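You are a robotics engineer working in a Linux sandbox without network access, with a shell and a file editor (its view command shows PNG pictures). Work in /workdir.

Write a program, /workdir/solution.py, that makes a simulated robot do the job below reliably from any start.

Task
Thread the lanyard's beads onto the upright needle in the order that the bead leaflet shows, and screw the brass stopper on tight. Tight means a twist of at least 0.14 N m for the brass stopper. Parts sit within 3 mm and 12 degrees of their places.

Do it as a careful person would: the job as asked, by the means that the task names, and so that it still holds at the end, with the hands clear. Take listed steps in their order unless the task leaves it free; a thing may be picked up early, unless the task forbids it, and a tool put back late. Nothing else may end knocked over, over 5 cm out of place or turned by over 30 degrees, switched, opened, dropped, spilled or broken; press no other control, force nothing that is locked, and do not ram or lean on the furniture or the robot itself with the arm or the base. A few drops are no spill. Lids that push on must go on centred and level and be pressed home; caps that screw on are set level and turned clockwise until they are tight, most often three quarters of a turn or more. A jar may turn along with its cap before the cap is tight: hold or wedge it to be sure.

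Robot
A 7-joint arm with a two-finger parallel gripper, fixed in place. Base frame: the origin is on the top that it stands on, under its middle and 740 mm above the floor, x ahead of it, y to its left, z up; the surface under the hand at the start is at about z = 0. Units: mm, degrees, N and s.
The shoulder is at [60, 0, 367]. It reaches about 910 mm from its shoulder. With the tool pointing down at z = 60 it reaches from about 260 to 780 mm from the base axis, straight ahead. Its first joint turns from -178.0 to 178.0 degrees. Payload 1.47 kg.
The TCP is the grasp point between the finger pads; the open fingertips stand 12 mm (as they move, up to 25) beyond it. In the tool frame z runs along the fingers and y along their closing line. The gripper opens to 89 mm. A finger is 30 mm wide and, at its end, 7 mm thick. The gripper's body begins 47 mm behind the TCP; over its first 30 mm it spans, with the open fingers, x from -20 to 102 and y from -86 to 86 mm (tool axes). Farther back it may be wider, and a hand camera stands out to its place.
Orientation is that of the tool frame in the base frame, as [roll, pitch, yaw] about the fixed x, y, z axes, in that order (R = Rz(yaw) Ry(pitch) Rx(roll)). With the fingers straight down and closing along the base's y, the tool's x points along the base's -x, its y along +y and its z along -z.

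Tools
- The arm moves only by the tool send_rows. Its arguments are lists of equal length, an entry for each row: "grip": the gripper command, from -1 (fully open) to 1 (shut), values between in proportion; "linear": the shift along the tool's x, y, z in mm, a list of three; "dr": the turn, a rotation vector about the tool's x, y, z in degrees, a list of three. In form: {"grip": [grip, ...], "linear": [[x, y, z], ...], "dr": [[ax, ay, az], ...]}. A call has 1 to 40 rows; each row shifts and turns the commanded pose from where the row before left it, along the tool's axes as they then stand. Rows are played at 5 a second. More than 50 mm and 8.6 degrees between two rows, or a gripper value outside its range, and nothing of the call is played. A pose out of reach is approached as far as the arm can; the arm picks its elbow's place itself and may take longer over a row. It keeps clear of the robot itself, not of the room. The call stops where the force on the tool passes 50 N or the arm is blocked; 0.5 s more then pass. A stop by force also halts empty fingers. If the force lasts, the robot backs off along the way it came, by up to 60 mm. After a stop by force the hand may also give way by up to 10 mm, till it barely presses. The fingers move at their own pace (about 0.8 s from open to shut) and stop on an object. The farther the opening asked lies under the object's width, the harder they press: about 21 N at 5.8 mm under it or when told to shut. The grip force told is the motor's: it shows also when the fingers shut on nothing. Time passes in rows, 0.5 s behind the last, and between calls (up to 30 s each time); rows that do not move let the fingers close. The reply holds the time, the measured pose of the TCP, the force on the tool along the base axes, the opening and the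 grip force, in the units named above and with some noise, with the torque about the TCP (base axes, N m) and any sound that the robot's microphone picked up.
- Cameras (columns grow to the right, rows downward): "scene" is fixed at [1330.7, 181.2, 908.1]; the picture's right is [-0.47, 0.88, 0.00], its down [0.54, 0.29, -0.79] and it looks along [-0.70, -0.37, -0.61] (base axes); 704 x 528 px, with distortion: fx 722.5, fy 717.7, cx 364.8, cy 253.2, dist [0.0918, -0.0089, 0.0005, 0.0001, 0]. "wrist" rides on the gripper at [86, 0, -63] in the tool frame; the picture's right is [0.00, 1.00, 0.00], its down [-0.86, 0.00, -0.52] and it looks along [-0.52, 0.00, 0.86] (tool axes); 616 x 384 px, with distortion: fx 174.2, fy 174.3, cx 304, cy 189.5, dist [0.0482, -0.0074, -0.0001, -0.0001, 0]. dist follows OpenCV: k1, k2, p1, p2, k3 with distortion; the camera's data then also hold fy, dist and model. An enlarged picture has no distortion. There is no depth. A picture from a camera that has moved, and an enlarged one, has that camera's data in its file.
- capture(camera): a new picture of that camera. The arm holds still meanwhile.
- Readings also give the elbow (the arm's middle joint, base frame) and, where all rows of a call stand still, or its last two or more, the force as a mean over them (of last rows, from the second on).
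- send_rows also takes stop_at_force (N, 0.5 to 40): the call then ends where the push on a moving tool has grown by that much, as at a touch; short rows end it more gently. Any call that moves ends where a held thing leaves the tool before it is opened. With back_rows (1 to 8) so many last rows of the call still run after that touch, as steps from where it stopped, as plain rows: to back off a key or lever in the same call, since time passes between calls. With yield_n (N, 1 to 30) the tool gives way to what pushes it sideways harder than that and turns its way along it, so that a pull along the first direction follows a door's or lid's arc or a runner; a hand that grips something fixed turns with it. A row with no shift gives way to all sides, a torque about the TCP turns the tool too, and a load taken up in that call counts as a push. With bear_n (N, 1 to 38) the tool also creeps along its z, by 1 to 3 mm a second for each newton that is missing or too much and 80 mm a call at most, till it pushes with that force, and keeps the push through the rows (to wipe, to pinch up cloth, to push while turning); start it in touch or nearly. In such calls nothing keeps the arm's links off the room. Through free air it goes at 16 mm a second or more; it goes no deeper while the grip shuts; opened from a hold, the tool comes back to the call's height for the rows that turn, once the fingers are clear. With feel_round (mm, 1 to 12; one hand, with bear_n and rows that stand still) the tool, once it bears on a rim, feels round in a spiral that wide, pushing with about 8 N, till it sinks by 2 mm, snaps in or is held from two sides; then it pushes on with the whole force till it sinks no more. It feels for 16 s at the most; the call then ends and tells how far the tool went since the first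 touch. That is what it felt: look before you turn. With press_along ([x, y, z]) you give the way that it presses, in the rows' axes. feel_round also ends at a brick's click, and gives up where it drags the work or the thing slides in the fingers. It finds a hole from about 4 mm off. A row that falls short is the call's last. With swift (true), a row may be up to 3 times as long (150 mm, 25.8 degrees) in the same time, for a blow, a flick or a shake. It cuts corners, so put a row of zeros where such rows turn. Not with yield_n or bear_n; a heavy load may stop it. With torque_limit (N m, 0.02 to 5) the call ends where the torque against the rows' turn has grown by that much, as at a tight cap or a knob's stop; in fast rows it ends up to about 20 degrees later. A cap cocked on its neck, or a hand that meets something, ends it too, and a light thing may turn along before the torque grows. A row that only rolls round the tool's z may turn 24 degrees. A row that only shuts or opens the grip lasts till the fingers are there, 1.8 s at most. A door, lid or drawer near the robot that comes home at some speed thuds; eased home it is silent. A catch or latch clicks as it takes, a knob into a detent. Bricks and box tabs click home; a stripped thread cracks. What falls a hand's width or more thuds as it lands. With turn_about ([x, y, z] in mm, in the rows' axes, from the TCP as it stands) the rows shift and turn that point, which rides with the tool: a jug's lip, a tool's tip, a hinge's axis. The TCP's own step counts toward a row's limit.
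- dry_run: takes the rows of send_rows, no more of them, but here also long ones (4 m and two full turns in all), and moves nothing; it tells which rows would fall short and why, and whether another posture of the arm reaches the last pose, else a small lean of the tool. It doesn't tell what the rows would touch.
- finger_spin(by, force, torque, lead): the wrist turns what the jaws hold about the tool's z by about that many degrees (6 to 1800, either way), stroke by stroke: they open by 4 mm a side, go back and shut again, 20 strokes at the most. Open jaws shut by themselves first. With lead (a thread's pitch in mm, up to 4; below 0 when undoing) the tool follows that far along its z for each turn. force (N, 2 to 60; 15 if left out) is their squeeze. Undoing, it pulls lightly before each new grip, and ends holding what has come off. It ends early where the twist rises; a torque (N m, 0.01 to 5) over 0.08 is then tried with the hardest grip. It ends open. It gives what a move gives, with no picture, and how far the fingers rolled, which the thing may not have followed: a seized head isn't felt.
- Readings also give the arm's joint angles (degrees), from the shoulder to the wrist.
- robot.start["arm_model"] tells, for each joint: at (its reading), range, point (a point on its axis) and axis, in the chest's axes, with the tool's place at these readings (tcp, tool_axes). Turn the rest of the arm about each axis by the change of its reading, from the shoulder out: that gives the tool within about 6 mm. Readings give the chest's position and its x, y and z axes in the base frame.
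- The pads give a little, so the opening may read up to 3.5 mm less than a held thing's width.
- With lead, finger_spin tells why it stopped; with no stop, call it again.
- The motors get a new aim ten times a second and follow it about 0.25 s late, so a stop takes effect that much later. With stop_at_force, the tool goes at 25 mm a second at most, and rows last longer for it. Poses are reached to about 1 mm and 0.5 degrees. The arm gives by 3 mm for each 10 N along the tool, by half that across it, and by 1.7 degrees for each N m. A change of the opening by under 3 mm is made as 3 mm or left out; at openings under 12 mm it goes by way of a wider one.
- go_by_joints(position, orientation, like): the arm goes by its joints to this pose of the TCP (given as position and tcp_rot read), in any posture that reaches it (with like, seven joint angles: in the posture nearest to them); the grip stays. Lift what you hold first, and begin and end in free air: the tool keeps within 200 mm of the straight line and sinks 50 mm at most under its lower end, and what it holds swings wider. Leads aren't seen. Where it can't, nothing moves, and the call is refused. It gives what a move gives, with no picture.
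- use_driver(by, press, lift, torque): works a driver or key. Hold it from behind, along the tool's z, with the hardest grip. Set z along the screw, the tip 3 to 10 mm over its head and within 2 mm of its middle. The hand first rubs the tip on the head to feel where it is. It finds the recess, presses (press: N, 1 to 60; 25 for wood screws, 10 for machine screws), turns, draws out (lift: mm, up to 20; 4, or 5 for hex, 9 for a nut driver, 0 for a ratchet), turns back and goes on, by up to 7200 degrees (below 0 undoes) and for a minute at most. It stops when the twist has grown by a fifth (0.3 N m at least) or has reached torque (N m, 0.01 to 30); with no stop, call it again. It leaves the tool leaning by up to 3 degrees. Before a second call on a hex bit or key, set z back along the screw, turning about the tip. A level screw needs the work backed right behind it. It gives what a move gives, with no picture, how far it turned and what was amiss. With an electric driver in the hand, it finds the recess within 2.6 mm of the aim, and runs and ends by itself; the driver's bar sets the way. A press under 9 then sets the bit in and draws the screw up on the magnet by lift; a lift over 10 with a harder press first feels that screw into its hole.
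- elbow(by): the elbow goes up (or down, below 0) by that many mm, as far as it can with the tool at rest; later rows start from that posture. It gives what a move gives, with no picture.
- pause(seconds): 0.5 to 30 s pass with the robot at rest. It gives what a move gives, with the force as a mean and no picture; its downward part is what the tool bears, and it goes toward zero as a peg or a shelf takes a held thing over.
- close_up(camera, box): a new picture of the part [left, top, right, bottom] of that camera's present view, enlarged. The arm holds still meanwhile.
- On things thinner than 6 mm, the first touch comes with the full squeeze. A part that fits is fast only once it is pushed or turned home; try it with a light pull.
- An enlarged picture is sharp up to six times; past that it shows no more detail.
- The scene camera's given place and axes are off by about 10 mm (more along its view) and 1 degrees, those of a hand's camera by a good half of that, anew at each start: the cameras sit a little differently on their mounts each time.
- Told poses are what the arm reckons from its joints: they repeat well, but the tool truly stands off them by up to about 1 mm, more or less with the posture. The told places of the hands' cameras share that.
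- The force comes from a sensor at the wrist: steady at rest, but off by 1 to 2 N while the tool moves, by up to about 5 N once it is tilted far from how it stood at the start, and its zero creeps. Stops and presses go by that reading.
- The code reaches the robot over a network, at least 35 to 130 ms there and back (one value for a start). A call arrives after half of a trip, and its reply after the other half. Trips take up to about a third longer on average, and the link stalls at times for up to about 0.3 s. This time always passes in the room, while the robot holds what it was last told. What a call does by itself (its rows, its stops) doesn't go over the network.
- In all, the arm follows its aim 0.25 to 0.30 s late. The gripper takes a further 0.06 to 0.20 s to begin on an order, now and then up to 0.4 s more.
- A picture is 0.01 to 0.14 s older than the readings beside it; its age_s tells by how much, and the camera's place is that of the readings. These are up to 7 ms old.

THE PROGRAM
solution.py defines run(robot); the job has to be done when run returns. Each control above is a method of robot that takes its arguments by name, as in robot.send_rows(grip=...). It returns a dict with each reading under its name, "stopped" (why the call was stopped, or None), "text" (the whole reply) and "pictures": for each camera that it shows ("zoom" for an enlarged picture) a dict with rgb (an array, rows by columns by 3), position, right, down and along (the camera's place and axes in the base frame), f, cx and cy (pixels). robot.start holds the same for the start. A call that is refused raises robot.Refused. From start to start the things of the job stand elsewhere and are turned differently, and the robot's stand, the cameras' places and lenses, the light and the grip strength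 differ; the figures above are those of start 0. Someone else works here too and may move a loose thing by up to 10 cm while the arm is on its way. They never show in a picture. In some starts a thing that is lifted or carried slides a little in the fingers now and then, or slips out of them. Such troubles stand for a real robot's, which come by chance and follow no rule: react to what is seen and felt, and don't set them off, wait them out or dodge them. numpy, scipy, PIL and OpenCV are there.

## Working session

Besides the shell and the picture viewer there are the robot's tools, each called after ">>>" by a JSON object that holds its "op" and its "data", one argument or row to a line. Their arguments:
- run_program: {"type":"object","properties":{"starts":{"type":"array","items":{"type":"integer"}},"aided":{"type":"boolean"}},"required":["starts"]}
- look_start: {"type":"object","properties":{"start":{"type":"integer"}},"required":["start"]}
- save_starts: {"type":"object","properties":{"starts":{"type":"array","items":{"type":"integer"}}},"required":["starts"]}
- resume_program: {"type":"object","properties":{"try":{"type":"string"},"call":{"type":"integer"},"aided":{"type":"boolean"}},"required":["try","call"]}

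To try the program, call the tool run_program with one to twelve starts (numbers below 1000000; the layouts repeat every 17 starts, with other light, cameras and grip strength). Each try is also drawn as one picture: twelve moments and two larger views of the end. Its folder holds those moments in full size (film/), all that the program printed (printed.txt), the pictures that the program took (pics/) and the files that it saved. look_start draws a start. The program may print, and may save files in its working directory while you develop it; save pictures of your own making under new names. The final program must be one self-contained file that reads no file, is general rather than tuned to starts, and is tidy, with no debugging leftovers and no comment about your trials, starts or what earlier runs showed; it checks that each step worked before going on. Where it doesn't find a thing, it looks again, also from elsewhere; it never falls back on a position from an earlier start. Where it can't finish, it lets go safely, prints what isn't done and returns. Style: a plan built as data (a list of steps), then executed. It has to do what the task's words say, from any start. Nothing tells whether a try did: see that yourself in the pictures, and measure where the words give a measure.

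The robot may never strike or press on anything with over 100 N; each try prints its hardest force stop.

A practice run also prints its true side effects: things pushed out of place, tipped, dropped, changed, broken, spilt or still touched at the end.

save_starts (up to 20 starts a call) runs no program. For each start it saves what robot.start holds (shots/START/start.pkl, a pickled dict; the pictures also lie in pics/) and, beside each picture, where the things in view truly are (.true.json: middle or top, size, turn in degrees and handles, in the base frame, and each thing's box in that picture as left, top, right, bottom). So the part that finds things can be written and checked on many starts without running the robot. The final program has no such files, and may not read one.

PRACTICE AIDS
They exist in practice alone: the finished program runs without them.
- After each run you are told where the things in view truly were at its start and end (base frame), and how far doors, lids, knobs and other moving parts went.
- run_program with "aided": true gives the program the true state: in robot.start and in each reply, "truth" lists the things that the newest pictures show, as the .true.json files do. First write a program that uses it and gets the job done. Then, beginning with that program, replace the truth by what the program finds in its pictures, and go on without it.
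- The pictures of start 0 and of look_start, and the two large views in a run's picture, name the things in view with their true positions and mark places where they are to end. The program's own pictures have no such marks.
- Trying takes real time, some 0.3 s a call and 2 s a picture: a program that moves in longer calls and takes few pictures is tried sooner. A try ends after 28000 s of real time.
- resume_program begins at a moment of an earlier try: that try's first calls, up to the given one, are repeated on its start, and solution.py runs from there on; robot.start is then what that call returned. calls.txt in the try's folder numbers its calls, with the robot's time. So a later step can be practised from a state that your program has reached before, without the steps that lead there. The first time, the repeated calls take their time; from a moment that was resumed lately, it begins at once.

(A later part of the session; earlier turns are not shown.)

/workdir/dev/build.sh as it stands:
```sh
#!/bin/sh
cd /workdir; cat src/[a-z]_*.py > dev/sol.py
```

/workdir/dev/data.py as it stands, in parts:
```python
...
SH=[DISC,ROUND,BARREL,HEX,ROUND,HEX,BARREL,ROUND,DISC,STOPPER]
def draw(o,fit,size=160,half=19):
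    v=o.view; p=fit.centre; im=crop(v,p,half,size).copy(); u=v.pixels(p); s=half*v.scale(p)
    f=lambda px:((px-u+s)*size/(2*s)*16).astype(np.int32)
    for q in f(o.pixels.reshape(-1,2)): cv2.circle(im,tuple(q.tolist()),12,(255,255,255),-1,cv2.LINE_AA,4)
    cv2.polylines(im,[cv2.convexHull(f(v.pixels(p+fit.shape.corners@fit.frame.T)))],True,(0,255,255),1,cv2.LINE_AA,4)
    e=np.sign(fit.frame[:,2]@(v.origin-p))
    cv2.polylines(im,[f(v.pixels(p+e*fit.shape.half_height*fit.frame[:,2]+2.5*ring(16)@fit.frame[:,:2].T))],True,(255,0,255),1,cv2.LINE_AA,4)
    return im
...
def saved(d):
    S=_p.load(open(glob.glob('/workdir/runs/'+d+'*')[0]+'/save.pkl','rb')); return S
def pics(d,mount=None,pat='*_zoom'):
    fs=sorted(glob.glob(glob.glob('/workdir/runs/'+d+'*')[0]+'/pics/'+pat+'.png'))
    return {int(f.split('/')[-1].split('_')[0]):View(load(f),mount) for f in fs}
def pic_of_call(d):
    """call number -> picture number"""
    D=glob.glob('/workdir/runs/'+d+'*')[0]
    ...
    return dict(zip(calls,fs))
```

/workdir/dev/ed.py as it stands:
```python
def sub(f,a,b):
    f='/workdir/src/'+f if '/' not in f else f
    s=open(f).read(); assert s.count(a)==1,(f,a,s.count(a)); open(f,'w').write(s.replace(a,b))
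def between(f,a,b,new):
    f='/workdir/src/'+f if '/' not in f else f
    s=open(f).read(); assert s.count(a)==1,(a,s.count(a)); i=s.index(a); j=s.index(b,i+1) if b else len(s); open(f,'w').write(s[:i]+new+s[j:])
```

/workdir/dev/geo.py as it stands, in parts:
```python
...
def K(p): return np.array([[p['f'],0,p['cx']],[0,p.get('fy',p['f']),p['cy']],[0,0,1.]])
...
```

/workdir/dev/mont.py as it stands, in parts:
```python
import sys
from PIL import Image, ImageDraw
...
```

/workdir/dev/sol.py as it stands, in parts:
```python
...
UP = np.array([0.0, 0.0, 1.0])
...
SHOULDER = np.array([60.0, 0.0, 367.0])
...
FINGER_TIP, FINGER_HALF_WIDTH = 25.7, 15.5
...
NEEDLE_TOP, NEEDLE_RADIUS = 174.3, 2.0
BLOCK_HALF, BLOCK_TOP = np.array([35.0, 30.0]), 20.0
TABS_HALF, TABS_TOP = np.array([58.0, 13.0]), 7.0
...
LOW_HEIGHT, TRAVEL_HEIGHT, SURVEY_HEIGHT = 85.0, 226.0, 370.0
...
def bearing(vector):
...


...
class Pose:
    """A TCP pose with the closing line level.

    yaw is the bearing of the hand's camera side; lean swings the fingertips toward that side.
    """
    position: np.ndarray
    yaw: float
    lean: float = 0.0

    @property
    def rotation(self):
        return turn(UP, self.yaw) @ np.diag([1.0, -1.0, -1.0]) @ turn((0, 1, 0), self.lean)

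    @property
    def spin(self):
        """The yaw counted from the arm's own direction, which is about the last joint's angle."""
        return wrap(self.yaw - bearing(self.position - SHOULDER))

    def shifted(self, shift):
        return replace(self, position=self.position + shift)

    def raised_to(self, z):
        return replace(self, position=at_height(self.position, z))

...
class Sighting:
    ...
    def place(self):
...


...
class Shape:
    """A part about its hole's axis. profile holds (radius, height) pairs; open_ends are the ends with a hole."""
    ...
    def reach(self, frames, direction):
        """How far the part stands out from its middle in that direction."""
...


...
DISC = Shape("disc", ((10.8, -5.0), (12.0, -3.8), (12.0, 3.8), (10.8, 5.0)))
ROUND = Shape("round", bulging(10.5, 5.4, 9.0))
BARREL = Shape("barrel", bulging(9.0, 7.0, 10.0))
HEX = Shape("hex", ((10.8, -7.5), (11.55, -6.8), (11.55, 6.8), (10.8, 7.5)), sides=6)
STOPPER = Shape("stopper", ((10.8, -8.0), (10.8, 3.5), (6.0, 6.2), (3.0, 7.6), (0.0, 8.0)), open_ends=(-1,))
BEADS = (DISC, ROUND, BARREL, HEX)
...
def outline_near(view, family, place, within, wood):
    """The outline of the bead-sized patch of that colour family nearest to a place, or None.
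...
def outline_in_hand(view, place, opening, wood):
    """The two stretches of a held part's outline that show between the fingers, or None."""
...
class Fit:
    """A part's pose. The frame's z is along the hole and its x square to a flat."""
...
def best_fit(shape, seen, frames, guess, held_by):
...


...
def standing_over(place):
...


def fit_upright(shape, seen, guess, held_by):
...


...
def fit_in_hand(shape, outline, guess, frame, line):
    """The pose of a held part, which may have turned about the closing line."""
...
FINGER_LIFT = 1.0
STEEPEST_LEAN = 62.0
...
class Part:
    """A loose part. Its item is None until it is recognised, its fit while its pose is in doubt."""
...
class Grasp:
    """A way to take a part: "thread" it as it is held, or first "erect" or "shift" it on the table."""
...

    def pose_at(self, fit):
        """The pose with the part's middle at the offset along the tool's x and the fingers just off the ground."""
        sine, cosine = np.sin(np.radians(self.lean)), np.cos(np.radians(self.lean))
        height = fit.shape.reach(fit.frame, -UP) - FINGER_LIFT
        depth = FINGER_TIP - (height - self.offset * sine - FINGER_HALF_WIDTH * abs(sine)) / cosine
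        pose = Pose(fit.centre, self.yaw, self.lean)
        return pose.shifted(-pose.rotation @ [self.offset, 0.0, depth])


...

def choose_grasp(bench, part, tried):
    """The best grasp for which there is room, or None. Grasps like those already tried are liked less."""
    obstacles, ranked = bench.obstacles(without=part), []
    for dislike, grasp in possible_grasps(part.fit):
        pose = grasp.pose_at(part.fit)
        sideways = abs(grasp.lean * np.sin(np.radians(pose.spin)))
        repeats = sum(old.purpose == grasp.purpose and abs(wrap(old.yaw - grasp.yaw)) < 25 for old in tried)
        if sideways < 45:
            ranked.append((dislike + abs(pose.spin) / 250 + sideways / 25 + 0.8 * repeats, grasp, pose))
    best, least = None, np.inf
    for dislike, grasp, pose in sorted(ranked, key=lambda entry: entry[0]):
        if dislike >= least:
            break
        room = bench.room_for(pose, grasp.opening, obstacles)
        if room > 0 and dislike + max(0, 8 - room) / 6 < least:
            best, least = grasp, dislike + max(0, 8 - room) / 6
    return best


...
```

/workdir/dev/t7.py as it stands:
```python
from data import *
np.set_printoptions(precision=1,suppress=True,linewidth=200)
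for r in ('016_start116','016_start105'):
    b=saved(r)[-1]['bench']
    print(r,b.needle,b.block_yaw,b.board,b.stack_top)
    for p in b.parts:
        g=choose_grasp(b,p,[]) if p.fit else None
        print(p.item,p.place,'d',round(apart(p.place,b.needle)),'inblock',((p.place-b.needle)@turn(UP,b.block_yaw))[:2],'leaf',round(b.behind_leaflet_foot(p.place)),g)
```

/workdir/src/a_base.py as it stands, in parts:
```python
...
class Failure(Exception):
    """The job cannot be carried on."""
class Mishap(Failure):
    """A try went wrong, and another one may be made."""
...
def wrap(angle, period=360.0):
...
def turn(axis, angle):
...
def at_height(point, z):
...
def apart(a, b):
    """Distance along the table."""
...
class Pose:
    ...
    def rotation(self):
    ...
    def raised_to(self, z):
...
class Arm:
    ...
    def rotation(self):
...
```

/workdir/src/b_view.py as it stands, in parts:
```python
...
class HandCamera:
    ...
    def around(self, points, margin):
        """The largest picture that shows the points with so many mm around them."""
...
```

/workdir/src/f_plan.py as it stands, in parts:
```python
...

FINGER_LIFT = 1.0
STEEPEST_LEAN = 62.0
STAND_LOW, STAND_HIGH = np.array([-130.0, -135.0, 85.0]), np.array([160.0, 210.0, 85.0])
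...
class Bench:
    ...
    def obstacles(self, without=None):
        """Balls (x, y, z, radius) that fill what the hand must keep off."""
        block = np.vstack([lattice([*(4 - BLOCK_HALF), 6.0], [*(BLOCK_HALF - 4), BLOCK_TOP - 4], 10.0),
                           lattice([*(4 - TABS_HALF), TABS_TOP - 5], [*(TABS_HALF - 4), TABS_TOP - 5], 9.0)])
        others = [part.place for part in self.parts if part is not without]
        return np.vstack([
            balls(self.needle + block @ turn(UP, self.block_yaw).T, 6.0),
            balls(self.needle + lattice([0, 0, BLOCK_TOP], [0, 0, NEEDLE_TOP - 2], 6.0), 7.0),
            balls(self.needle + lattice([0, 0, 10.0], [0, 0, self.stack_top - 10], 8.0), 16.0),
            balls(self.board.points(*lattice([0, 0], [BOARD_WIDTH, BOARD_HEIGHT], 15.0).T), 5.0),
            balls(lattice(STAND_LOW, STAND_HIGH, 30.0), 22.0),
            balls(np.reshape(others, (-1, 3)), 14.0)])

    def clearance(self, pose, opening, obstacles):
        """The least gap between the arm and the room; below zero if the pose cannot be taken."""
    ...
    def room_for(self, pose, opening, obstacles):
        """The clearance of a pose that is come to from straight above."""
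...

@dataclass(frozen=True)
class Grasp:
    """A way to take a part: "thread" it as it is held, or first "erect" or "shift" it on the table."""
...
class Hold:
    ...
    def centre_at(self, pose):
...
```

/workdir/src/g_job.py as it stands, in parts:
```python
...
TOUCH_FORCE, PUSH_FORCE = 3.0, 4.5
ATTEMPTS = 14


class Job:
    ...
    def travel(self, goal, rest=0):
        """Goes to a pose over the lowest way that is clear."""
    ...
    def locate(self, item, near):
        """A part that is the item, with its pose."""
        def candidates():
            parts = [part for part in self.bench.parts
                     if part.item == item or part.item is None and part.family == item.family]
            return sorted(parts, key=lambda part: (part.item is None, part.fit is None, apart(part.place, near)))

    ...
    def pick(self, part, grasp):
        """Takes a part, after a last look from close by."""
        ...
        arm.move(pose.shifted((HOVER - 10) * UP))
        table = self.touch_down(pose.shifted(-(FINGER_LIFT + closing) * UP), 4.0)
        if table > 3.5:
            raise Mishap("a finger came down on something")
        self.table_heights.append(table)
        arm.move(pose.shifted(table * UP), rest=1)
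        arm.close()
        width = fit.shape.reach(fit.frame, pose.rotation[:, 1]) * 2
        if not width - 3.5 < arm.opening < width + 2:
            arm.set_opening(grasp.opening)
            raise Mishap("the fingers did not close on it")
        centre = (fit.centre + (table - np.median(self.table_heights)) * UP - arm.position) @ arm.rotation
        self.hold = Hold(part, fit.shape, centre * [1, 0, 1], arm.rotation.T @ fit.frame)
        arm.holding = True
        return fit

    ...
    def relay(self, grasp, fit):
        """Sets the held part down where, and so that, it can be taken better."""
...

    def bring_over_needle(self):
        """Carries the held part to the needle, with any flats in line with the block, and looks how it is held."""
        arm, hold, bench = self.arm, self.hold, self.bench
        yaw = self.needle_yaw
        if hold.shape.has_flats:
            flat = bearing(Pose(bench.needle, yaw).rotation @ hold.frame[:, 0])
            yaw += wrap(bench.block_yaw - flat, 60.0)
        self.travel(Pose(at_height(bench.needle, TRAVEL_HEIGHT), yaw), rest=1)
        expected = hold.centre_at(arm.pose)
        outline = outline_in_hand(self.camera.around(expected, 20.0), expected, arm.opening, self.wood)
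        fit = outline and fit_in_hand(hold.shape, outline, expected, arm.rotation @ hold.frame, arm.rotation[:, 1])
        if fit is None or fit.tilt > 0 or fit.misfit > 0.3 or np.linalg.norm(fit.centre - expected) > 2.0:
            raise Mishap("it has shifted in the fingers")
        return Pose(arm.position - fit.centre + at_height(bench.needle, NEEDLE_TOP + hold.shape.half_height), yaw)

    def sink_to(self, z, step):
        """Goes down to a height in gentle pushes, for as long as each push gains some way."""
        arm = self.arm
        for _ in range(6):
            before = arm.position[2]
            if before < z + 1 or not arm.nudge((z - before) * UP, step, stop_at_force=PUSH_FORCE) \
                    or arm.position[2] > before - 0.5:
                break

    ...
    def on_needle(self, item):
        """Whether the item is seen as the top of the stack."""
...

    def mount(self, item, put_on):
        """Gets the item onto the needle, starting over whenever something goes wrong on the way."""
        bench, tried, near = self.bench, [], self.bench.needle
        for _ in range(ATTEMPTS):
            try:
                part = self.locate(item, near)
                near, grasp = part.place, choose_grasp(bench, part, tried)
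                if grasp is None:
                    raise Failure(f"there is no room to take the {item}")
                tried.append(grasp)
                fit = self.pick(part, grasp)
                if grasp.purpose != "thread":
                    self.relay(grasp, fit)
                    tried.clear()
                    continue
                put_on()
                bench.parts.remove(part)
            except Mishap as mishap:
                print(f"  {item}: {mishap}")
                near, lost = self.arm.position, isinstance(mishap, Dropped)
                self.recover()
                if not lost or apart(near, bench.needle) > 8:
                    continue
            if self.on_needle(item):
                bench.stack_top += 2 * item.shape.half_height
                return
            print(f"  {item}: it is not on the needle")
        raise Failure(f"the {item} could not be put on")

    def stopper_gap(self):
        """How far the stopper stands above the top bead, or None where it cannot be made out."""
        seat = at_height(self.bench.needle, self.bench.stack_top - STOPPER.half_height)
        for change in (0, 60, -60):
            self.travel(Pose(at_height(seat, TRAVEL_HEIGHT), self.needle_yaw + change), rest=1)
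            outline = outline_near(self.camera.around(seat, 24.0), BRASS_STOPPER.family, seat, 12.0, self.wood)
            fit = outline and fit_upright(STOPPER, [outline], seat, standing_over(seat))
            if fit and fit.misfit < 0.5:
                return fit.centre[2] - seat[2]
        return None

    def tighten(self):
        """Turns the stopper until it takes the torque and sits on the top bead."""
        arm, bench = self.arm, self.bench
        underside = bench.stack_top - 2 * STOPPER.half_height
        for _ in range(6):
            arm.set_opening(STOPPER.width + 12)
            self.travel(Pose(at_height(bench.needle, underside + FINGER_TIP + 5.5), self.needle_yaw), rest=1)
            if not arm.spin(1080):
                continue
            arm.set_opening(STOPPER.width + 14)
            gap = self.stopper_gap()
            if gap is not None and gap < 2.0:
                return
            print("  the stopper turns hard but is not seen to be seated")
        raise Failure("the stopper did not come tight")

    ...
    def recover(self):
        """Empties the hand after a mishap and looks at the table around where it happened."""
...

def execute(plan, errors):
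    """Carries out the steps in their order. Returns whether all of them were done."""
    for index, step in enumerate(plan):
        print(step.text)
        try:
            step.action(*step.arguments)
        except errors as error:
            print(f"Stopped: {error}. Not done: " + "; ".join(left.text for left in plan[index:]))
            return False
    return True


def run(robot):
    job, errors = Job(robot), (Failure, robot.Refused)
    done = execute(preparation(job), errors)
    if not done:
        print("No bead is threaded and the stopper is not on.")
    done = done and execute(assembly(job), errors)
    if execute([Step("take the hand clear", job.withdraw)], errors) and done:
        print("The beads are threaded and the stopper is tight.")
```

View /workdir/view/m.png

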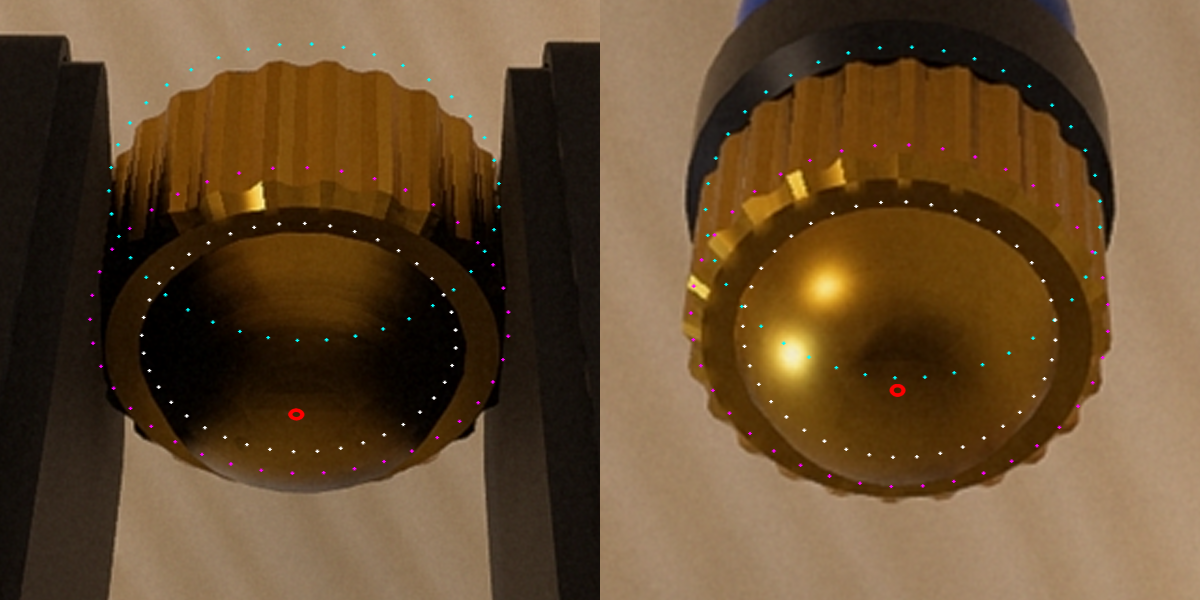

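```bash
cd /workdir/dev && cat > t9.py <<'E'
from data import *
np.set_printoptions(precision=2,suppress=True,linewidth=200)
ims=[]
A=Shape("stopper",((10.1,-8.0),(10.9,-7.2),(10.9,3.2),(10.1,4.0),(7.1,6.0),(5.8,6.85),(4.1,7.5),(2.1,7.9),(0.0,8.0)),open_ends=(-1,))
B=Shape("stopper",((10.1,-8.0),(10.9,-7.2),(10.9,3.2),(10.1,4.0),(5.5,6.4),(3.0,7.55),(0.0,8.0)),open_ends=(-1,))
for r in ('016_start106','016_start117'):
    S=saved(r); end=S[-1]; mount=end['mount']; wood=end['wood']
    P=pics(r,mount); m=pic_of_call(r); K=list(P)
    H=[s for s in S if s['tag']=='hand' and s['shape']=='stopper']
    b=end.get('bench')
    for sh in (STOPPER,A,B):
        for s in H[:1]+H[-1:]:
            o=outline_in_hand(P[m[s['n']]],s['guess'],s['opening'],wood)
            held=lambda shape,frames:[(s['line'],s['guess']@s['line'],.8),(UP,s['guess'][2],.2)]
            frames=np.array([turn(s['line'],a)@s['frame'] for a in np.arange(-90,90,3)])
            f=best_fit(sh,[o],frames,s['guess'],held); u=best_fit(sh,[o],frames[30:31],s['guess'],held)
            print(r,'any',f.tilt,'%.2f %.2f'%(f.misfit,f.score),'up %.2f %.2f'%(u.misfit,u.score),(u.centre-s['guess']))
        ims.append(draw(o,u,300,16))
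        seat=at_height(b.needle,170)
        o=outline_near(P[K[-1]],'yellowish',seat,12.,wood); f=fit_upright(sh,[o],seat,standing_over(seat)); print('   seat',f.centre-seat,'%.2f'%f.misfit)
        ims.append(draw(o,f,300,16))
Image.fromarray(np.vstack([np.hstack(ims[i:i+6]) for i in range(0,len(ims),6)])).save('../view/m.png')
E
python3 t9.py
```

```text
016_start106 any 3 0.12 0.12 up 0.16 0.16 [-0.32  0.52 -0.02]
016_start106 any 3 0.12 0.12 up 0.16 0.16 [-0.32  0.52 -0.02]
   seat [ 0.04 -0.02 -0.12] 0.24
016_start106 any 1 0.11 0.11 up 0.11 0.11 [-0.19  0.33 -0.  ]
016_start106 any 1 0.11 0.11 up 0.11 0.11 [-0.19  0.33 -0.  ]
   seat [ 0.09 -0.03 -0.01] 0.19
016_start106 any 1 0.11 0.11 up 0.11 0.11 [-0.19  0.33 -0.  ]
016_start106 any 1 0.11 0.11 up 0.11 0.11 [-0.19  0.33 -0.  ]
   seat [ 0.09 -0.03 -0.01] 0.19
016_start117 any 42 0.14 0.14 up 0.19 0.19 [-0.4  -0.36 -0.03]
016_start117 any 9 0.13 0.13 up 0.19 0.19 [-0.46 -0.34 -0.03]
   seat [ 0.06 -0.16 -0.58] 0.22
016_start117 any 1 0.12 0.12 up 0.12 0.12 [-0.15 -0.32 -0.01]
016_start117 any 0 0.11 0.11 up 0.11 0.11 [-0.21 -0.29 -0.01]
   seat [ 0.08 -0.08 -0.48] 0.21
016_start117 any 1 0.12 0.12 up 0.12 0.12 [-0.15 -0.32 -0.01]
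016_start117 any 0 0.11 0.11 up 0.11 0.11 [-0.21 -0.29 -0.01]
   seat [ 0.08 -0.08 -0.48] 0.21
```

View /workdir/view/m.png

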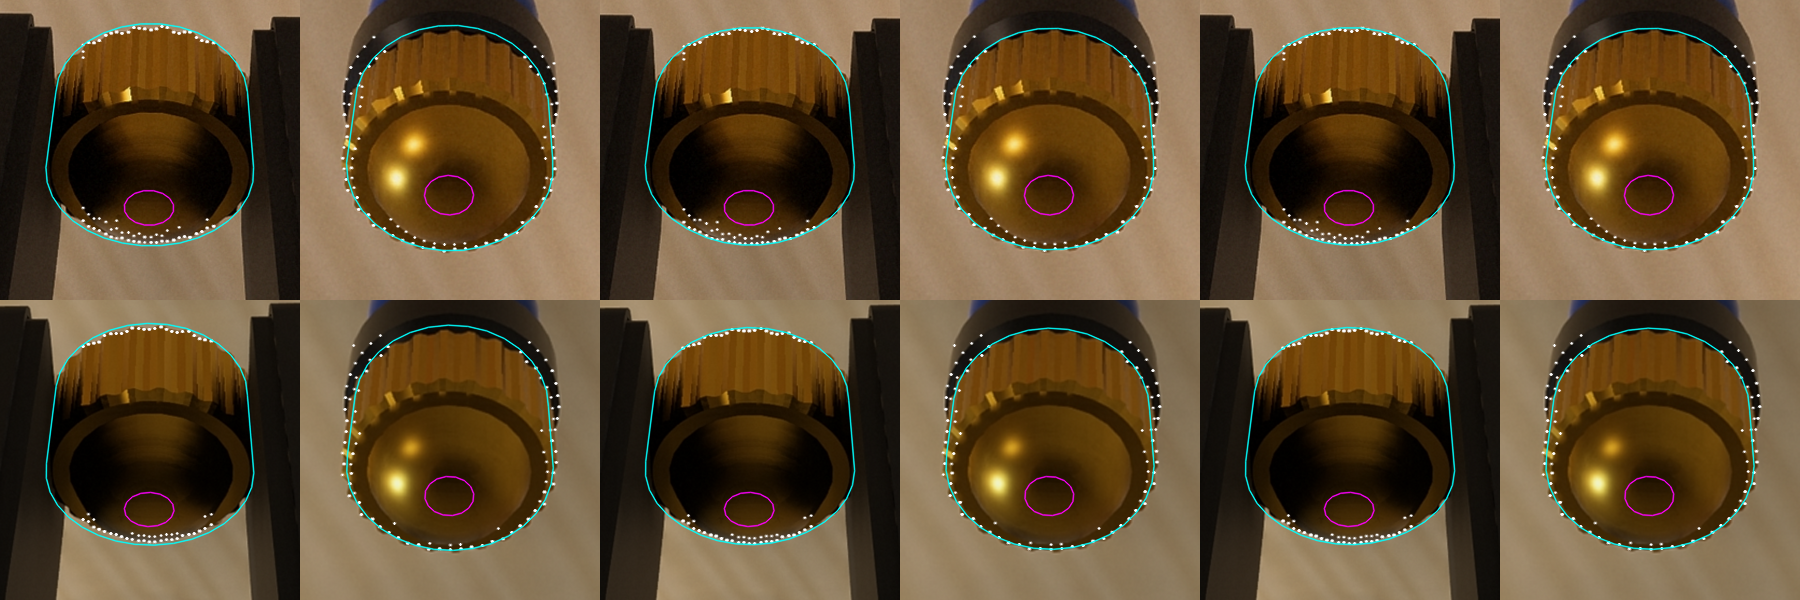

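```bash
cd /workdir/dev && cat > e1.py <<'E'
from ed import *
sub('d_shape.py','''STOPPER = Shape("stopper", ((10.8, -8.0), (10.8, 3.5), (6.0, 6.2), (3.0, 7.6), (0.0, 8.0)), open_ends=(-1,))''',
'''STOPPER = Shape("stopper", ((10.1, -8.0), (10.9, -7.2), (10.9, 3.2), (10.1, 4.0), (5.7, 6.6), (3.0, 7.6), (0.0, 8.0)),
                open_ends=(-1,))''')
sub('d_shape.py','''    @property
    def has_flats(self):''','''    @property
    def shoulder(self):
        """The height at which the widest stretch ends."""
        return max(self.profile, key=lambda point: (round(point[0], 2), point[1]))[1]

    @property
    def has_flats(self):''')
between('f_plan.py','    def pose_at(self, fit):','def choose_grasp','''    def cover(self, fit):
        """How far the fingertips pass the part's middle when they are just off the ground."""
        sine, cosine = np.sin(np.radians(self.lean)), np.cos(np.radians(self.lean))
        height = fit.shape.reach(fit.frame, -UP) - FINGER_LIFT
        return (height - self.offset * sine - FINGER_HALF_WIDTH * abs(sine)) / cosine

    def purchase(self, fit):
        """How far inside the pads' edges the part is pinched."""
        sine, cosine = np.sin(np.radians(self.lean)), np.cos(np.radians(self.lean))
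        rises = (0.0, 0.6 * fit.shape.shoulder * (fit.tilt == 0))
        return max(min(FINGER_HALF_WIDTH - abs(self.offset + rise * sine), self.cover(fit) + rise * cosine) for rise in rises)

    def pose_at(self, fit):
        """The pose with the part's middle at the offset along the tool's x."""
        pose = Pose(fit.centre, self.yaw, self.lean)
        return pose.shifted(-pose.rotation @ [self.offset, 0.0, FINGER_TIP - self.cover(fit)])


def shifting_holds(fit):
    """Pairs of a lean and an offset that hold a part well enough to carry it, each with how little it is liked."""
    for lean in (0, 6, -6, 10, -10, 15, -15, 22, -22, 30, -30, 36, 42, 48, 54, 60):
        offsets = np.arange(-13.0, 13.1, 0.5)
        purchases = np.array([Grasp("shift", 0.0, lean, offset, 0.0).purchase(fit) for offset in offsets])
        firmest = offsets[np.argmax(purchases - abs(offsets) / 100)]
        for offset, purchase in zip(offsets, purchases):
            if offset == firmest or (abs(offset) in (5.0, 7.0, 10.0) and purchase > 2.0):
                yield abs(lean) / 20 + max(0.0, 5.0 - purchase) / 4 + (offset != firmest) / 4, lean, offset


def possible_grasps(fit):
    """Grasps of a part, each with how little it is liked."""
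    shape, outward = fit.shape, bearing(fit.centre - SHOULDER)
    every_way = outward + np.arange(-150.0, 151.0, 10.0)
    lengthwise = [bearing(fit.axis)] + [bearing(-fit.axis)] * (len(shape.open_ends) == 2 and fit.tilt > 75)
    if fit.tilt == 0:
        yaws = bearing(fit.frame[:, 0]) + 90 + np.arange(0, 360, 60) if shape.has_flats else every_way
    elif fit.tilt > 150 or shape is ROUND:
        yaws = every_way
    else:
        yaws = bearing(fit.axis) + np.arange(0, 360, 90)
    holds = list(shifting_holds(fit))
    for spare, dislike in ((16.0, 0.0), (8.0, 0.6)):
        opening = 24.0 + spare if fit.tilt else shape.width + spare
        if fit.tilt == 0:
            for yaw in yaws:
                yield dislike, Grasp("thread", yaw, 0.0, 0.0, opening)
        else:
            for yaw, slant in product(yaws if fit.tilt > 150 else lengthwise, (0, 7, -7, 14, -14)):
                lean = float(np.clip(STEEPEST_LEAN - fit.tilt, -8, 0))
                yield dislike + abs(slant) / 10, Grasp("erect", yaw + slant, lean, -5.5, opening)
        for yaw, (looseness, lean, offset) in product(yaws, holds):
            yield dislike + 4 + looseness, Grasp("shift", yaw, lean, offset, opening)


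''')
E
python3 e1.py && sh build.sh && python3 t7.py | grep -v "'thread'" | cut -c1-220; python3 - <<'E'
import sys; sys.path.insert(0,'/workdir/dev')
from sol import *
for sh in (DISC,ROUND,HEX):
    f=Fit(sh,np.array([500,0,sh.half_height]),np.eye(3),0,0)
    print(sh.name,sh.shoulder,[(l,o,round(Grasp('',0,l,o,0).purchase(f),1)) for d,l,o in shifting_holds(f) if l>=0])
E
```

```text
016_start116 [ 565.4 -274.9    0. ] 180.18699853122234 Board(foot=array([ 559.5, -440. ,    0. ]), back=np.float64(273.0)) 20.0
red round bead [ 741.  -295.8    9. ] d 177 inblock [-175.6   21.4] leaf -135 Grasp(purpose='shift', yaw=np.float64(-23.47537347118617), lean=10, offset=np.float64(-8.5), opening=36.89888000488281)
black disc bead [ 555.9 -316.1    5. ] d 42 inblock [ 9.7 41.1] leaf -124 Grasp(purpose='shift', yaw=np.float64(-92.51585518121465), lean=-6, offset=np.float64(-10.0), opening=39.88443374633789)
016_start105 [ 564.8 -325.1    0. ] 179.57162475585938 Board(foot=array([ 571.2, -496.3,    0. ]), back=np.float64(271.0)) 101.0
green hex bead [ 548.1 -369.9    7.5] d 48 inblock [16.3 45. ] leaf -127 Grasp(purpose='shift', yaw=np.float64(244.0), lean=-15, offset=np.float64(-10.0), opening=36.00518608093262)
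yellow stopper bead [ 810.6 -356.3    8. ] d 248 inblock [-246.1   29.3] leaf -136 Grasp(purpose='shift', yaw=np.float64(-25.39047777046059), lean=42, offset=np.float64(-10.5), opening=37.49599075317383)
black disc bead [ 668.8 -255.4    8. ] d 125 inblock [-103.5  -70.5] leaf -239 None
disc 3.8 [(0, np.float64(-10.0), np.float64(5.5)), (0, np.float64(-7.0), np.float64(6.3)), (0, np.float64(-5.0), np.float64(6.3)), (0, np.float64(0.0), np.float64(6.3)), (0, np.float64(5.0), np.float64(6.3)), (0, np.float64(7.0), np.float64(6.3)), (0, np.float64(10.0), np.float64(5.5)), (6, np.float64(-10.0), np.float64(5.7)), (6, np.float64(-7.0), np.float64(5.4)), (6, np.float64(-5.0), np.float64(5.2)), (6, np.float64(5.0), np.float64(4.1)), (6, np.float64(7.0), np.float64(3.9)), (6, np.float64(10.0), np.float64(3.6)), (10, np.float64(-10.5), np.float64(5.4)), (10, np.float64(-10.0), np.float64(5.3)), (10, np.float64(-7.0), np.float64(4.8)), (10, np.float64(-5.0), np.float64(4.5)), (10, np.float64(5.0), np.float64(2.7)), (10, np.float64(7.0), np.float64(2.3)), (15, np.float64(-11.0), np.float64(5.1)), (15, np.float64(-10.0), np.float64(4.9)), (15, np.float64(-7.0), np.float64(4.1)), (15, np.float64(-5.0), np.float64(3.5)), (22, np.float64(-11.5), np.float64(4.8)), (22, np.float64(-10.0), np.float64(4.2)), (22, np.float64(-7.0), np.float64(3.0)), (22, np.float64(-5.0), np.float64(2.2)), (30, np.float64(-12.0), np.float64(4.6)), (30, np.float64(-10.0), np.float64(3.4)), (36, np.float64(-12.5), np.float64(4.3)), (36, np.float64(-10.0), np.float64(2.8)), (42, np.float64(-12.5), np.float64(4.4)), (42, np.float64(-10.0), np.float64(2.1)), (48, np.float64(-13.0), np.float64(4.2)), (54, np.float64(-13.0), np.float64(4.3)), (60, np.float64(-13.0), np.float64(4.5))]
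round 0.0 [(0, np.float64(-10.0), np.float64(5.5)), (0, np.float64(-7.0), np.float64(8.0)), (0, np.float64(-5.0), np.float64(8.0)), (0, np.float64(0.0), np.float64(8.0)), (0, np.float64(5.0), np.float64(8.0)), (0, np.float64(7.0), np.float64(8.0)), (0, np.float64(10.0), np.float64(5.5)), (6, np.float64(-10.0), np.float64(5.5)), (6, np.float64(-8.0), np.float64(7.3)), (6, np.float64(-7.0), np.float64(7.2)), (6, np.float64(-5.0), np.float64(6.9)), (6, np.float64(5.0), np.float64(5.9)), (6, np.float64(7.0), np.float64(5.7)), (6, np.float64(10.0), np.float64(5.4)), (10, np.float64(-10.0), np.float64(5.5)), (10, np.float64(-8.5), np.float64(6.9)), (10, np.float64(-7.0), np.float64(6.6)), (10, np.float64(-5.0), np.float64(6.3)), (10, np.float64(5.0), np.float64(4.5)), (10, np.float64(7.0), np.float64(4.2)), (10, np.float64(10.0), np.float64(3.6)), (15, np.float64(-10.0), np.float64(5.5)), (15, np.float64(-9.0), np.float64(6.5)), (15, np.float64(-7.0), np.float64(6.0)), (15, np.float64(-5.0), np.float64(5.5)), (15, np.float64(5.0), np.float64(2.8)), (15, np.float64(7.0), np.float64(2.3)), (22, np.float64(-10.0), np.float64(5.5)), (22, np.float64(-9.0), np.float64(6.0)), (22, np.float64(-7.0), np.float64(5.2)), (22, np.float64(-5.0), np.float64(4.4)), (30, np.float64(-10.0), np.float64(5.5)), (30, np.float64(-9.5), np.float64(5.8)), (30, np.float64(-7.0), np.float64(4.3)), (30, np.float64(-5.0), np.float64(3.2)), (36, np.float64(-10.0), np.float64(5.5)), (36, np.float64(-9.5), np.float64(5.5)), (36, np.float64(-7.0), np.float64(3.7)), (36, np.float64(-5.0), np.float64(2.3)), (42, np.float64(-10.0), np.float64(5.5)), (42, np.float64(-7.0), np.float64(3.1)), (48, np.float64(-10.0), np.float64(5.5)), (48, np.float64(-7.0), np.float64(2.5)), (54, np.float64(-10.0), np.float64(5.5)),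 (60, np.float64(-10.0), np.float64(5.5)), (60, np.float64(-9.5), np.float64(5.6))]
hex 6.8 [(0, np.float64(-10.0), np.float64(5.5)), (0, np.float64(-7.0), np.float64(8.5)), (0, np.float64(-5.0), np.float64(10.5)), (0, np.float64(0.0), np.float64(10.6)), (0, np.float64(5.0), np.float64(10.5)), (0, np.float64(7.0), np.float64(8.5)), (0, np.float64(10.0), np.float64(5.5)), (6, np.float64(-10.0), np.float64(5.9)), (6, np.float64(-7.0), np.float64(8.9)), (6, np.float64(-6.0), np.float64(9.6)), (6, np.float64(-5.0), np.float64(9.5)), (6, np.float64(5.0), np.float64(8.4)), (6, np.float64(7.0), np.float64(8.1)), (6, np.float64(10.0), np.float64(5.1)), (10, np.float64(-10.0), np.float64(6.2)), (10, np.float64(-7.0), np.float64(9.1)), (10, np.float64(-5.0), np.float64(8.8)), (10, np.float64(5.0), np.float64(7.0)), (10, np.float64(7.0), np.float64(6.7)), (10, np.float64(10.0), np.float64(4.8)), (15, np.float64(-10.0), np.float64(6.6)), (15, np.float64(-8.0), np.float64(8.6)), (15, np.float64(-7.0), np.float64(8.4)), (15, np.float64(-5.0), np.float64(7.9)), (15, np.float64(5.0), np.float64(5.2)), (15, np.float64(7.0), np.float64(4.6)), (15, np.float64(10.0), np.float64(3.8)), (22, np.float64(-10.0), np.float64(7.0)), (22, np.float64(-9.0), np.float64(8.0)), (22, np.float64(-7.0), np.float64(7.4)), (22, np.float64(-5.0), np.float64(6.6)), (22, np.float64(5.0), np.float64(2.5)), (30, np.float64(-10.0), np.float64(7.5)), (30, np.float64(-9.5), np.float64(7.6)), (30, np.float64(-7.0), np.float64(6.1)), (30, np.float64(-5.0), np.float64(5.0)), (36, np.float64(-10.5), np.float64(7.4)), (36, np.float64(-10.0), np.float64(7.3)), (36, np.float64(-7.0), np.float64(5.2)), (36, np.float64(-5.0), np.float64(3.7)), (42, np.float64(-10.5), np.float64(7.3)), (42, np.float64(-10.0), np.float64(6.8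)), (42, np.float64(-7.0), np.float64(4.1)), (42, np.float64(-5.0), np.float64(2.3)), (48, np.float64(-11.0), np.float64(7.4)), (48, np.float64(-10.0), np.float64(6.3)), (48, np.float64(-7.0), np.float64(3.0)), (54, np.float64(-11.5), np.float64(7.3)), (54, np.float64(-10.0), np.float64(5.9)), (60, np.float64(-11.5), np.float64(7.5)), (60, np.float64(-10.0), np.float64(5.5))]
```

```bash
cd /workdir/dev && cat > t10.py <<'E'
from data import *
from multiprocessing import Pool
def job(a):
    r,top,k=a
    b=saved(r)[-1]['bench']; b.stack_top=top; b.parts=[]
    rng=np.random.default_rng(k); out=[]
    sh=(DISC,ROUND,BARREL,HEX)[k%4]
    for i in range(30):
        while True:
            q=rng.uniform([-80,-60],[80,60]); rad=sh.width/2+(1.5 if sh is HEX else 0)
            gap=min(np.linalg.norm(np.maximum(abs(q)-H,0)) for H in (BLOCK_HALF,TABS_HALF))-rad
            if 0<=gap<6: break
        c=b.needle+turn(UP,b.block_yaw)@[*q,sh.half_height]
        p=Part('x',c,None,Fit(sh,c,turn(UP,rng.uniform(0,60)),0,0)); t=time.time()
        g=choose_grasp(b,p,[])
        out.append((r[-3:],top,sh.name,q.round().tolist(),round(gap,1),g and g.purpose,round(time.time()-t,1)))
    return out
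if __name__=='__main__':
    R=sum(Pool(8).map(job,[(r,top,k) for r in ('016_start116','016_start106') for top in (20,146) for k in range(4)]),[])
    print(len(R),sum(x[5] is None for x in R),max(x[6] for x in R))
    for x in R:
        if x[5] is None: print(x)
E
nproc; OMP_NUM_THREADS=1 timeout 550 python3 t10.py | head -70
```

```text
2
480 9 26.1
('116', 20, 'hex', [-1.0, -45.0], np.float64(3.4), None, 4.5)
('116', 20, 'hex', [-9.0, 45.0], np.float64(3.2), None, 3.9)
('116', 146, 'hex', [-1.0, -45.0], np.float64(3.4), None, 4.0)
('116', 146, 'hex', [-9.0, 45.0], np.float64(3.2), None, 3.7)
('106', 20, 'hex', [-3.0, -42.0], np.float64(0.9), None, 4.6)
('106', 146, 'disc', [-55.0, 25.0], np.float64(0.5), None, 8.7)
('106', 146, 'hex', [-3.0, -42.0], np.float64(0.9), None, 4.7)
('106', 146, 'hex', [-51.0, 30.0], np.float64(4.7), None, 4.3)
('106', 146, 'hex', [-50.0, 35.0], np.float64(4.2), None, 3.2)
```

```bash
cd /workdir/dev && cat > t11.py <<'E'
from data import *
ims=[]
SHN={s.name:s for s in SH}
for r in sys.argv[1:]:
    S=saved(r); end=S[-1]; mount=end['mount']; wood=end['wood']
    P=pics(r,mount); m=pic_of_call(r)
    for s in [s for s in S if s['tag']=='hand' and s['shape']=='disc'][:3]:
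        o=outline_in_hand(P[m[s['n']]],s['guess'],s['opening'],wood)
        f=fit_in_hand(SHN[s['shape']],o,s['guess'],s['frame'],s['line']); print(r,s['n'],f.misfit,f.tilt,f.centre-s['guess'])
        ims.append(draw(o,f,300,18))
while len(ims)%4: ims.append(ims[0]*0)
Image.fromarray(np.vstack([np.hstack(ims[i:i+4]) for i in range(0,len(ims),4)])).save('../view/m.png')
E
python3 t11.py 016_start105 016_start106 016_start117
```

```text
016_start105 61 0.27708149348398525 0 [-0.63  0.54 -0.01]
016_start106 76 0.054875724427507974 0 [-0.34 -0.18 -0.01]
016_start106 223 0.03697988148904866 0 [-0.45  0.69 -0.  ]
016_start117 53 0.28639061102108476 0 [-0.44 -0.61 -0.01]
016_start117 208 0.05847861691047233 0 [ 0.04 -0.32 -0.01]
```

View /workdir/view/m.png

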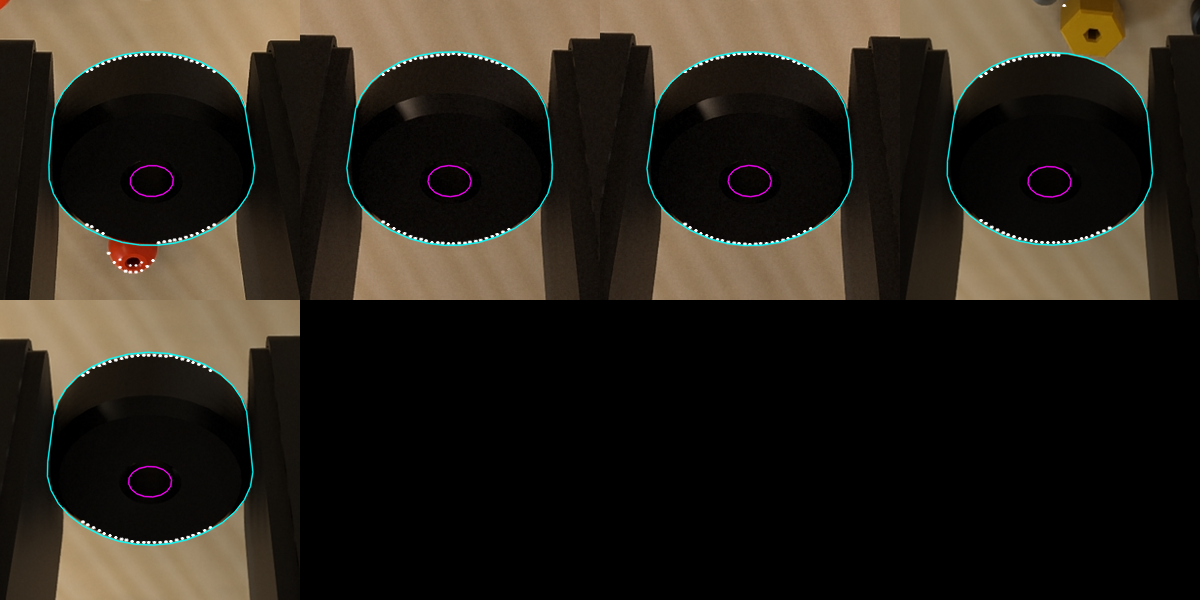

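```bash
cd /workdir/dev && cat > e2.py <<'E'
from ed import *
between('f_plan.py','def possible_grasps(fit):','@dataclass(frozen=True)\nclass Hold','''def possible_grasps(fit):
    """Grasps of a part, each with how little it is liked."""
    shape, outward = fit.shape, bearing(fit.centre - SHOULDER)
    yaws = every_way = outward + np.arange(-150.0, 151.0, 10.0)
    lengthwise = [bearing(fit.axis)] + [bearing(-fit.axis)] * (len(shape.open_ends) == 2 and fit.tilt > 75)
    askew = []
    if fit.tilt == 0 and shape.has_flats:
        yaws = bearing(fit.frame[:, 0]) + 90 + np.arange(0, 360, 60)
        askew = every_way
    elif 0 < fit.tilt <= 150 and shape is not ROUND:
        yaws = bearing(fit.axis) + np.arange(0, 360, 90)
        askew = every_way
    holds = list(shifting_holds(fit))
    for spare, dislike in ((16.0, 0.0), (8.0, 0.6)):
        opening = 24.0 + spare if fit.tilt else shape.width + spare
        if fit.tilt == 0:
            for yaw in yaws:
                yield dislike, Grasp("thread", yaw, 0.0, 0.0, opening)
        else:
            for yaw, slant in product(yaws if fit.tilt > 150 else lengthwise, (0, 7, -7, 14, -14)):
                lean = float(np.clip(STEEPEST_LEAN - fit.tilt, -8, 0))
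                yield dislike + abs(slant) / 10, Grasp("erect", yaw + slant, lean, -5.5, opening)
        for looseness, lean, offset in holds:
            for yaw in yaws:
                yield dislike + 4 + looseness, Grasp("shift", yaw, lean, offset, opening)
            for yaw in askew:
                yield dislike + 7 + looseness, Grasp("shift", yaw, lean, offset, 25.0 + spare)


def choose_grasp(bench, part, tried):
    """The best grasp for which there is room, or None. Grasps like those already tried are liked less."""
    obstacles, ranked = bench.obstacles(without=part), []
    nearest = obstacles[np.argsort(np.hypot(*(obstacles[:, :2] - part.place[:2]).T))[:200]]
    outward = bearing(part.place - SHOULDER)
    for dislike, grasp in possible_grasps(part.fit):
        spin = wrap(grasp.yaw - outward)
        sideways = abs(grasp.lean * np.sin(np.radians(spin)))
        repeats = sum(old.purpose == grasp.purpose and abs(wrap(old.yaw - grasp.yaw)) < 25 for old in tried)
        if sideways < 45:
            ranked.append((dislike + abs(spin) / 250 + sideways / 25 + 0.8 * repeats, grasp))
    best, least = None, np.inf
    for dislike, grasp in sorted(ranked, key=lambda entry: entry[0]):
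        if dislike >= least:
            break
        pose = grasp.pose_at(part.fit)
        if bench.clearance(pose, grasp.opening, nearest) > -SPARE_ROOM:
            room = bench.room_for(pose, grasp.opening, obstacles)
            dislike += max(0, 8 - room) / 6 + 6 * (room < 0)
            if room > -SPARE_ROOM and dislike < least:
                best, least = grasp, dislike
    return best


''')
sub('f_plan.py','FINGER_LIFT = 1.0\n','FINGER_LIFT, SPARE_ROOM = 1.0, 2.0\n')
sub('f_plan.py','"""Balls (x, y, z, radius) that fill what the hand must keep off."""','"""Balls (x, y, z, radius) that fill what the hand must keep off, with some room to spare."""')
sub('g_job.py',"key=lambda part: (part.item is None, part.fit is None, apart(part.place, near)))","key=lambda part: (part.item is None, apart(part.place, near)))")
sub('g_job.py',"if not width - 3.5 < arm.opening < width + 2:","if not min(width, fit.shape.width) - 3.5 < arm.opening < width + 2:")
between('g_job.py','    def bring_over_needle(self):','    def sink_to','''    def measure_hold(self, pose):
        """The way from the TCP to the held part's middle, seen against another background if need be."""
        arm, hold = self.arm, self.hold
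        for aside in (0.0, 80.0, -80.0):
            self.travel(pose.shifted(aside * pose.rotation[:, 1]), rest=1)
            expected = hold.centre_at(arm.pose)
            outline = outline_in_hand(self.camera.around(expected, 20.0), expected, arm.opening, self.wood)
            fit = outline and fit_in_hand(hold.shape, outline, expected, arm.rotation @ hold.frame, arm.rotation[:, 1])
            if fit and fit.misfit < 0.4:
                if fit.tilt == 0 and np.linalg.norm(fit.centre - expected) < 2.0:
                    return fit.centre - arm.position
                if fit.misfit < 0.2:
                    break
        raise Mishap("it has shifted in the fingers")

    def bring_over_needle(self):
        """Carries the held part over the needle, with any flats in line with the block.

        Returns the pose in which the part's underside is centred on the tip.
        """
        hold, bench, yaw = self.hold, self.bench, self.needle_yaw
        if hold.shape.has_flats:
            flat = bearing(Pose(bench.needle, yaw).rotation @ hold.frame[:, 0])
            yaw += wrap(bench.block_yaw - flat, 60.0)
        above = Pose(at_height(bench.needle, TRAVEL_HEIGHT), yaw)
        to_part = self.measure_hold(above)
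        if apart(self.arm.position, above.position) > 5:
            self.travel(above)
        return above.raised_to(NEEDLE_TOP + hold.shape.half_height).shifted(-to_part)

''')
between('g_job.py','    def mount(self, item, put_on):','    def stopper_gap','''    def fetch(self, item, search):
        """Gets the item into the fingers, upright and ready for the needle, by way of the table if need be."""
        for _ in range(RELAYS):
            part = self.locate(item, search.near)
            grasp = choose_grasp(self.bench, part, search.tried)
            if grasp is None:
                raise Failure(f"there is no room to take the {item}")
            search.tried.append(grasp)
            fit = self.pick(part, grasp)
            if grasp.purpose == "thread":
                return part
            self.relay(grasp, fit)
            search.near, search.tried = part.place, []
        raise Mishap("it does not come to stand upright")

    def mount(self, item, put_on):
        """Gets the item onto the needle, starting over whenever something goes wrong on the way."""
        bench = self.bench
        search, upset, left_on_needle = Search(bench.needle, []), False, False
        for _ in range(ATTEMPTS):
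            try:
                if upset:
                    self.recover()
                    upset = False
                if not left_on_needle:
                    part = self.fetch(item, search)
                    put_on()
                    bench.parts.remove(part)
                    left_on_needle = True
                if self.on_needle(item):
                    bench.stack_top += 2 * item.shape.half_height
                    return
                left_on_needle = False
                raise Mishap("it is not on the needle")
            except Mishap as mishap:
                print(f"  {item}: {mishap}")
                search.near, upset = self.arm.position, True
                left_on_needle |= isinstance(mishap, Dropped) and apart(search.near, bench.needle) < 8
        raise Failure(f"the {item} could not be put on")

''')
sub('g_job.py','ATTEMPTS = 14\n','''ATTEMPTS, RELAYS = 14, 6


@dataclass
class Search:
    """Where a part is to be looked for first, and the grasps that have been tried on it."""
    near: np.ndarray
    tried: list
''')
sub('g_job.py','''            if gap is not None and gap < 2.0:''','''            if gap is not None and gap < 0.5:''')
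between('g_job.py','def execute(plan, errors):','def run(robot)','''def carry_out(step):
    """Does a step, and once more if something goes wrong that may not do so again."""
    print(step.text)
    try:
        step.action(*step.arguments)
    except Mishap as mishap:
        print(f"  {mishap}")
        step.action(*step.arguments)


def execute(plan, errors):
    """Carries out the steps in their order. Returns whether all of them were done."""
    for index, step in enumerate(plan):
        try:
            carry_out(step)
        except errors as error:
            print(f"Stopped: {error}. Not done: " + "; ".join(left.text for left in plan[index:]))
            return False
    return True


''')
E
python3 e2.py && sh build.sh && python3 t7.py | grep -v "'thread'" | cut -c1-220; OMP_NUM_THREADS=1 timeout 550 python3 t10.py | head -20
```

```text
016_start116 [ 565.4 -274.9    0. ] 180.18699853122234 Board(foot=array([ 559.5, -440. ,    0. ]), back=np.float64(273.0)) 20.0
red round bead [ 741.  -295.8    9. ] d 177 inblock [-175.6   21.4] leaf -135 Grasp(purpose='shift', yaw=np.float64(-23.47537347118617), lean=10, offset=np.float64(-8.5), opening=36.89888000488281)
black disc bead [ 555.9 -316.1    5. ] d 42 inblock [ 9.7 41.1] leaf -124 Grasp(purpose='shift', yaw=np.float64(-92.51585518121465), lean=-6, offset=np.float64(-10.0), opening=39.88443374633789)
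016_start105 [ 564.8 -325.1    0. ] 179.57162475585938 Board(foot=array([ 571.2, -496.3,    0. ]), back=np.float64(271.0)) 101.0
green hex bead [ 548.1 -369.9    7.5] d 48 inblock [16.3 45. ] leaf -127 Grasp(purpose='shift', yaw=np.float64(244.0), lean=-15, offset=np.float64(-10.0), opening=36.00518608093262)
yellow stopper bead [ 810.6 -356.3    8. ] d 248 inblock [-246.1   29.3] leaf -136 Grasp(purpose='shift', yaw=np.float64(-25.39047777046059), lean=42, offset=np.float64(-10.5), opening=37.49599075317383)
black disc bead [ 668.8 -255.4    8. ] d 125 inblock [-103.5  -70.5] leaf -239 None
480 0 12.7
```

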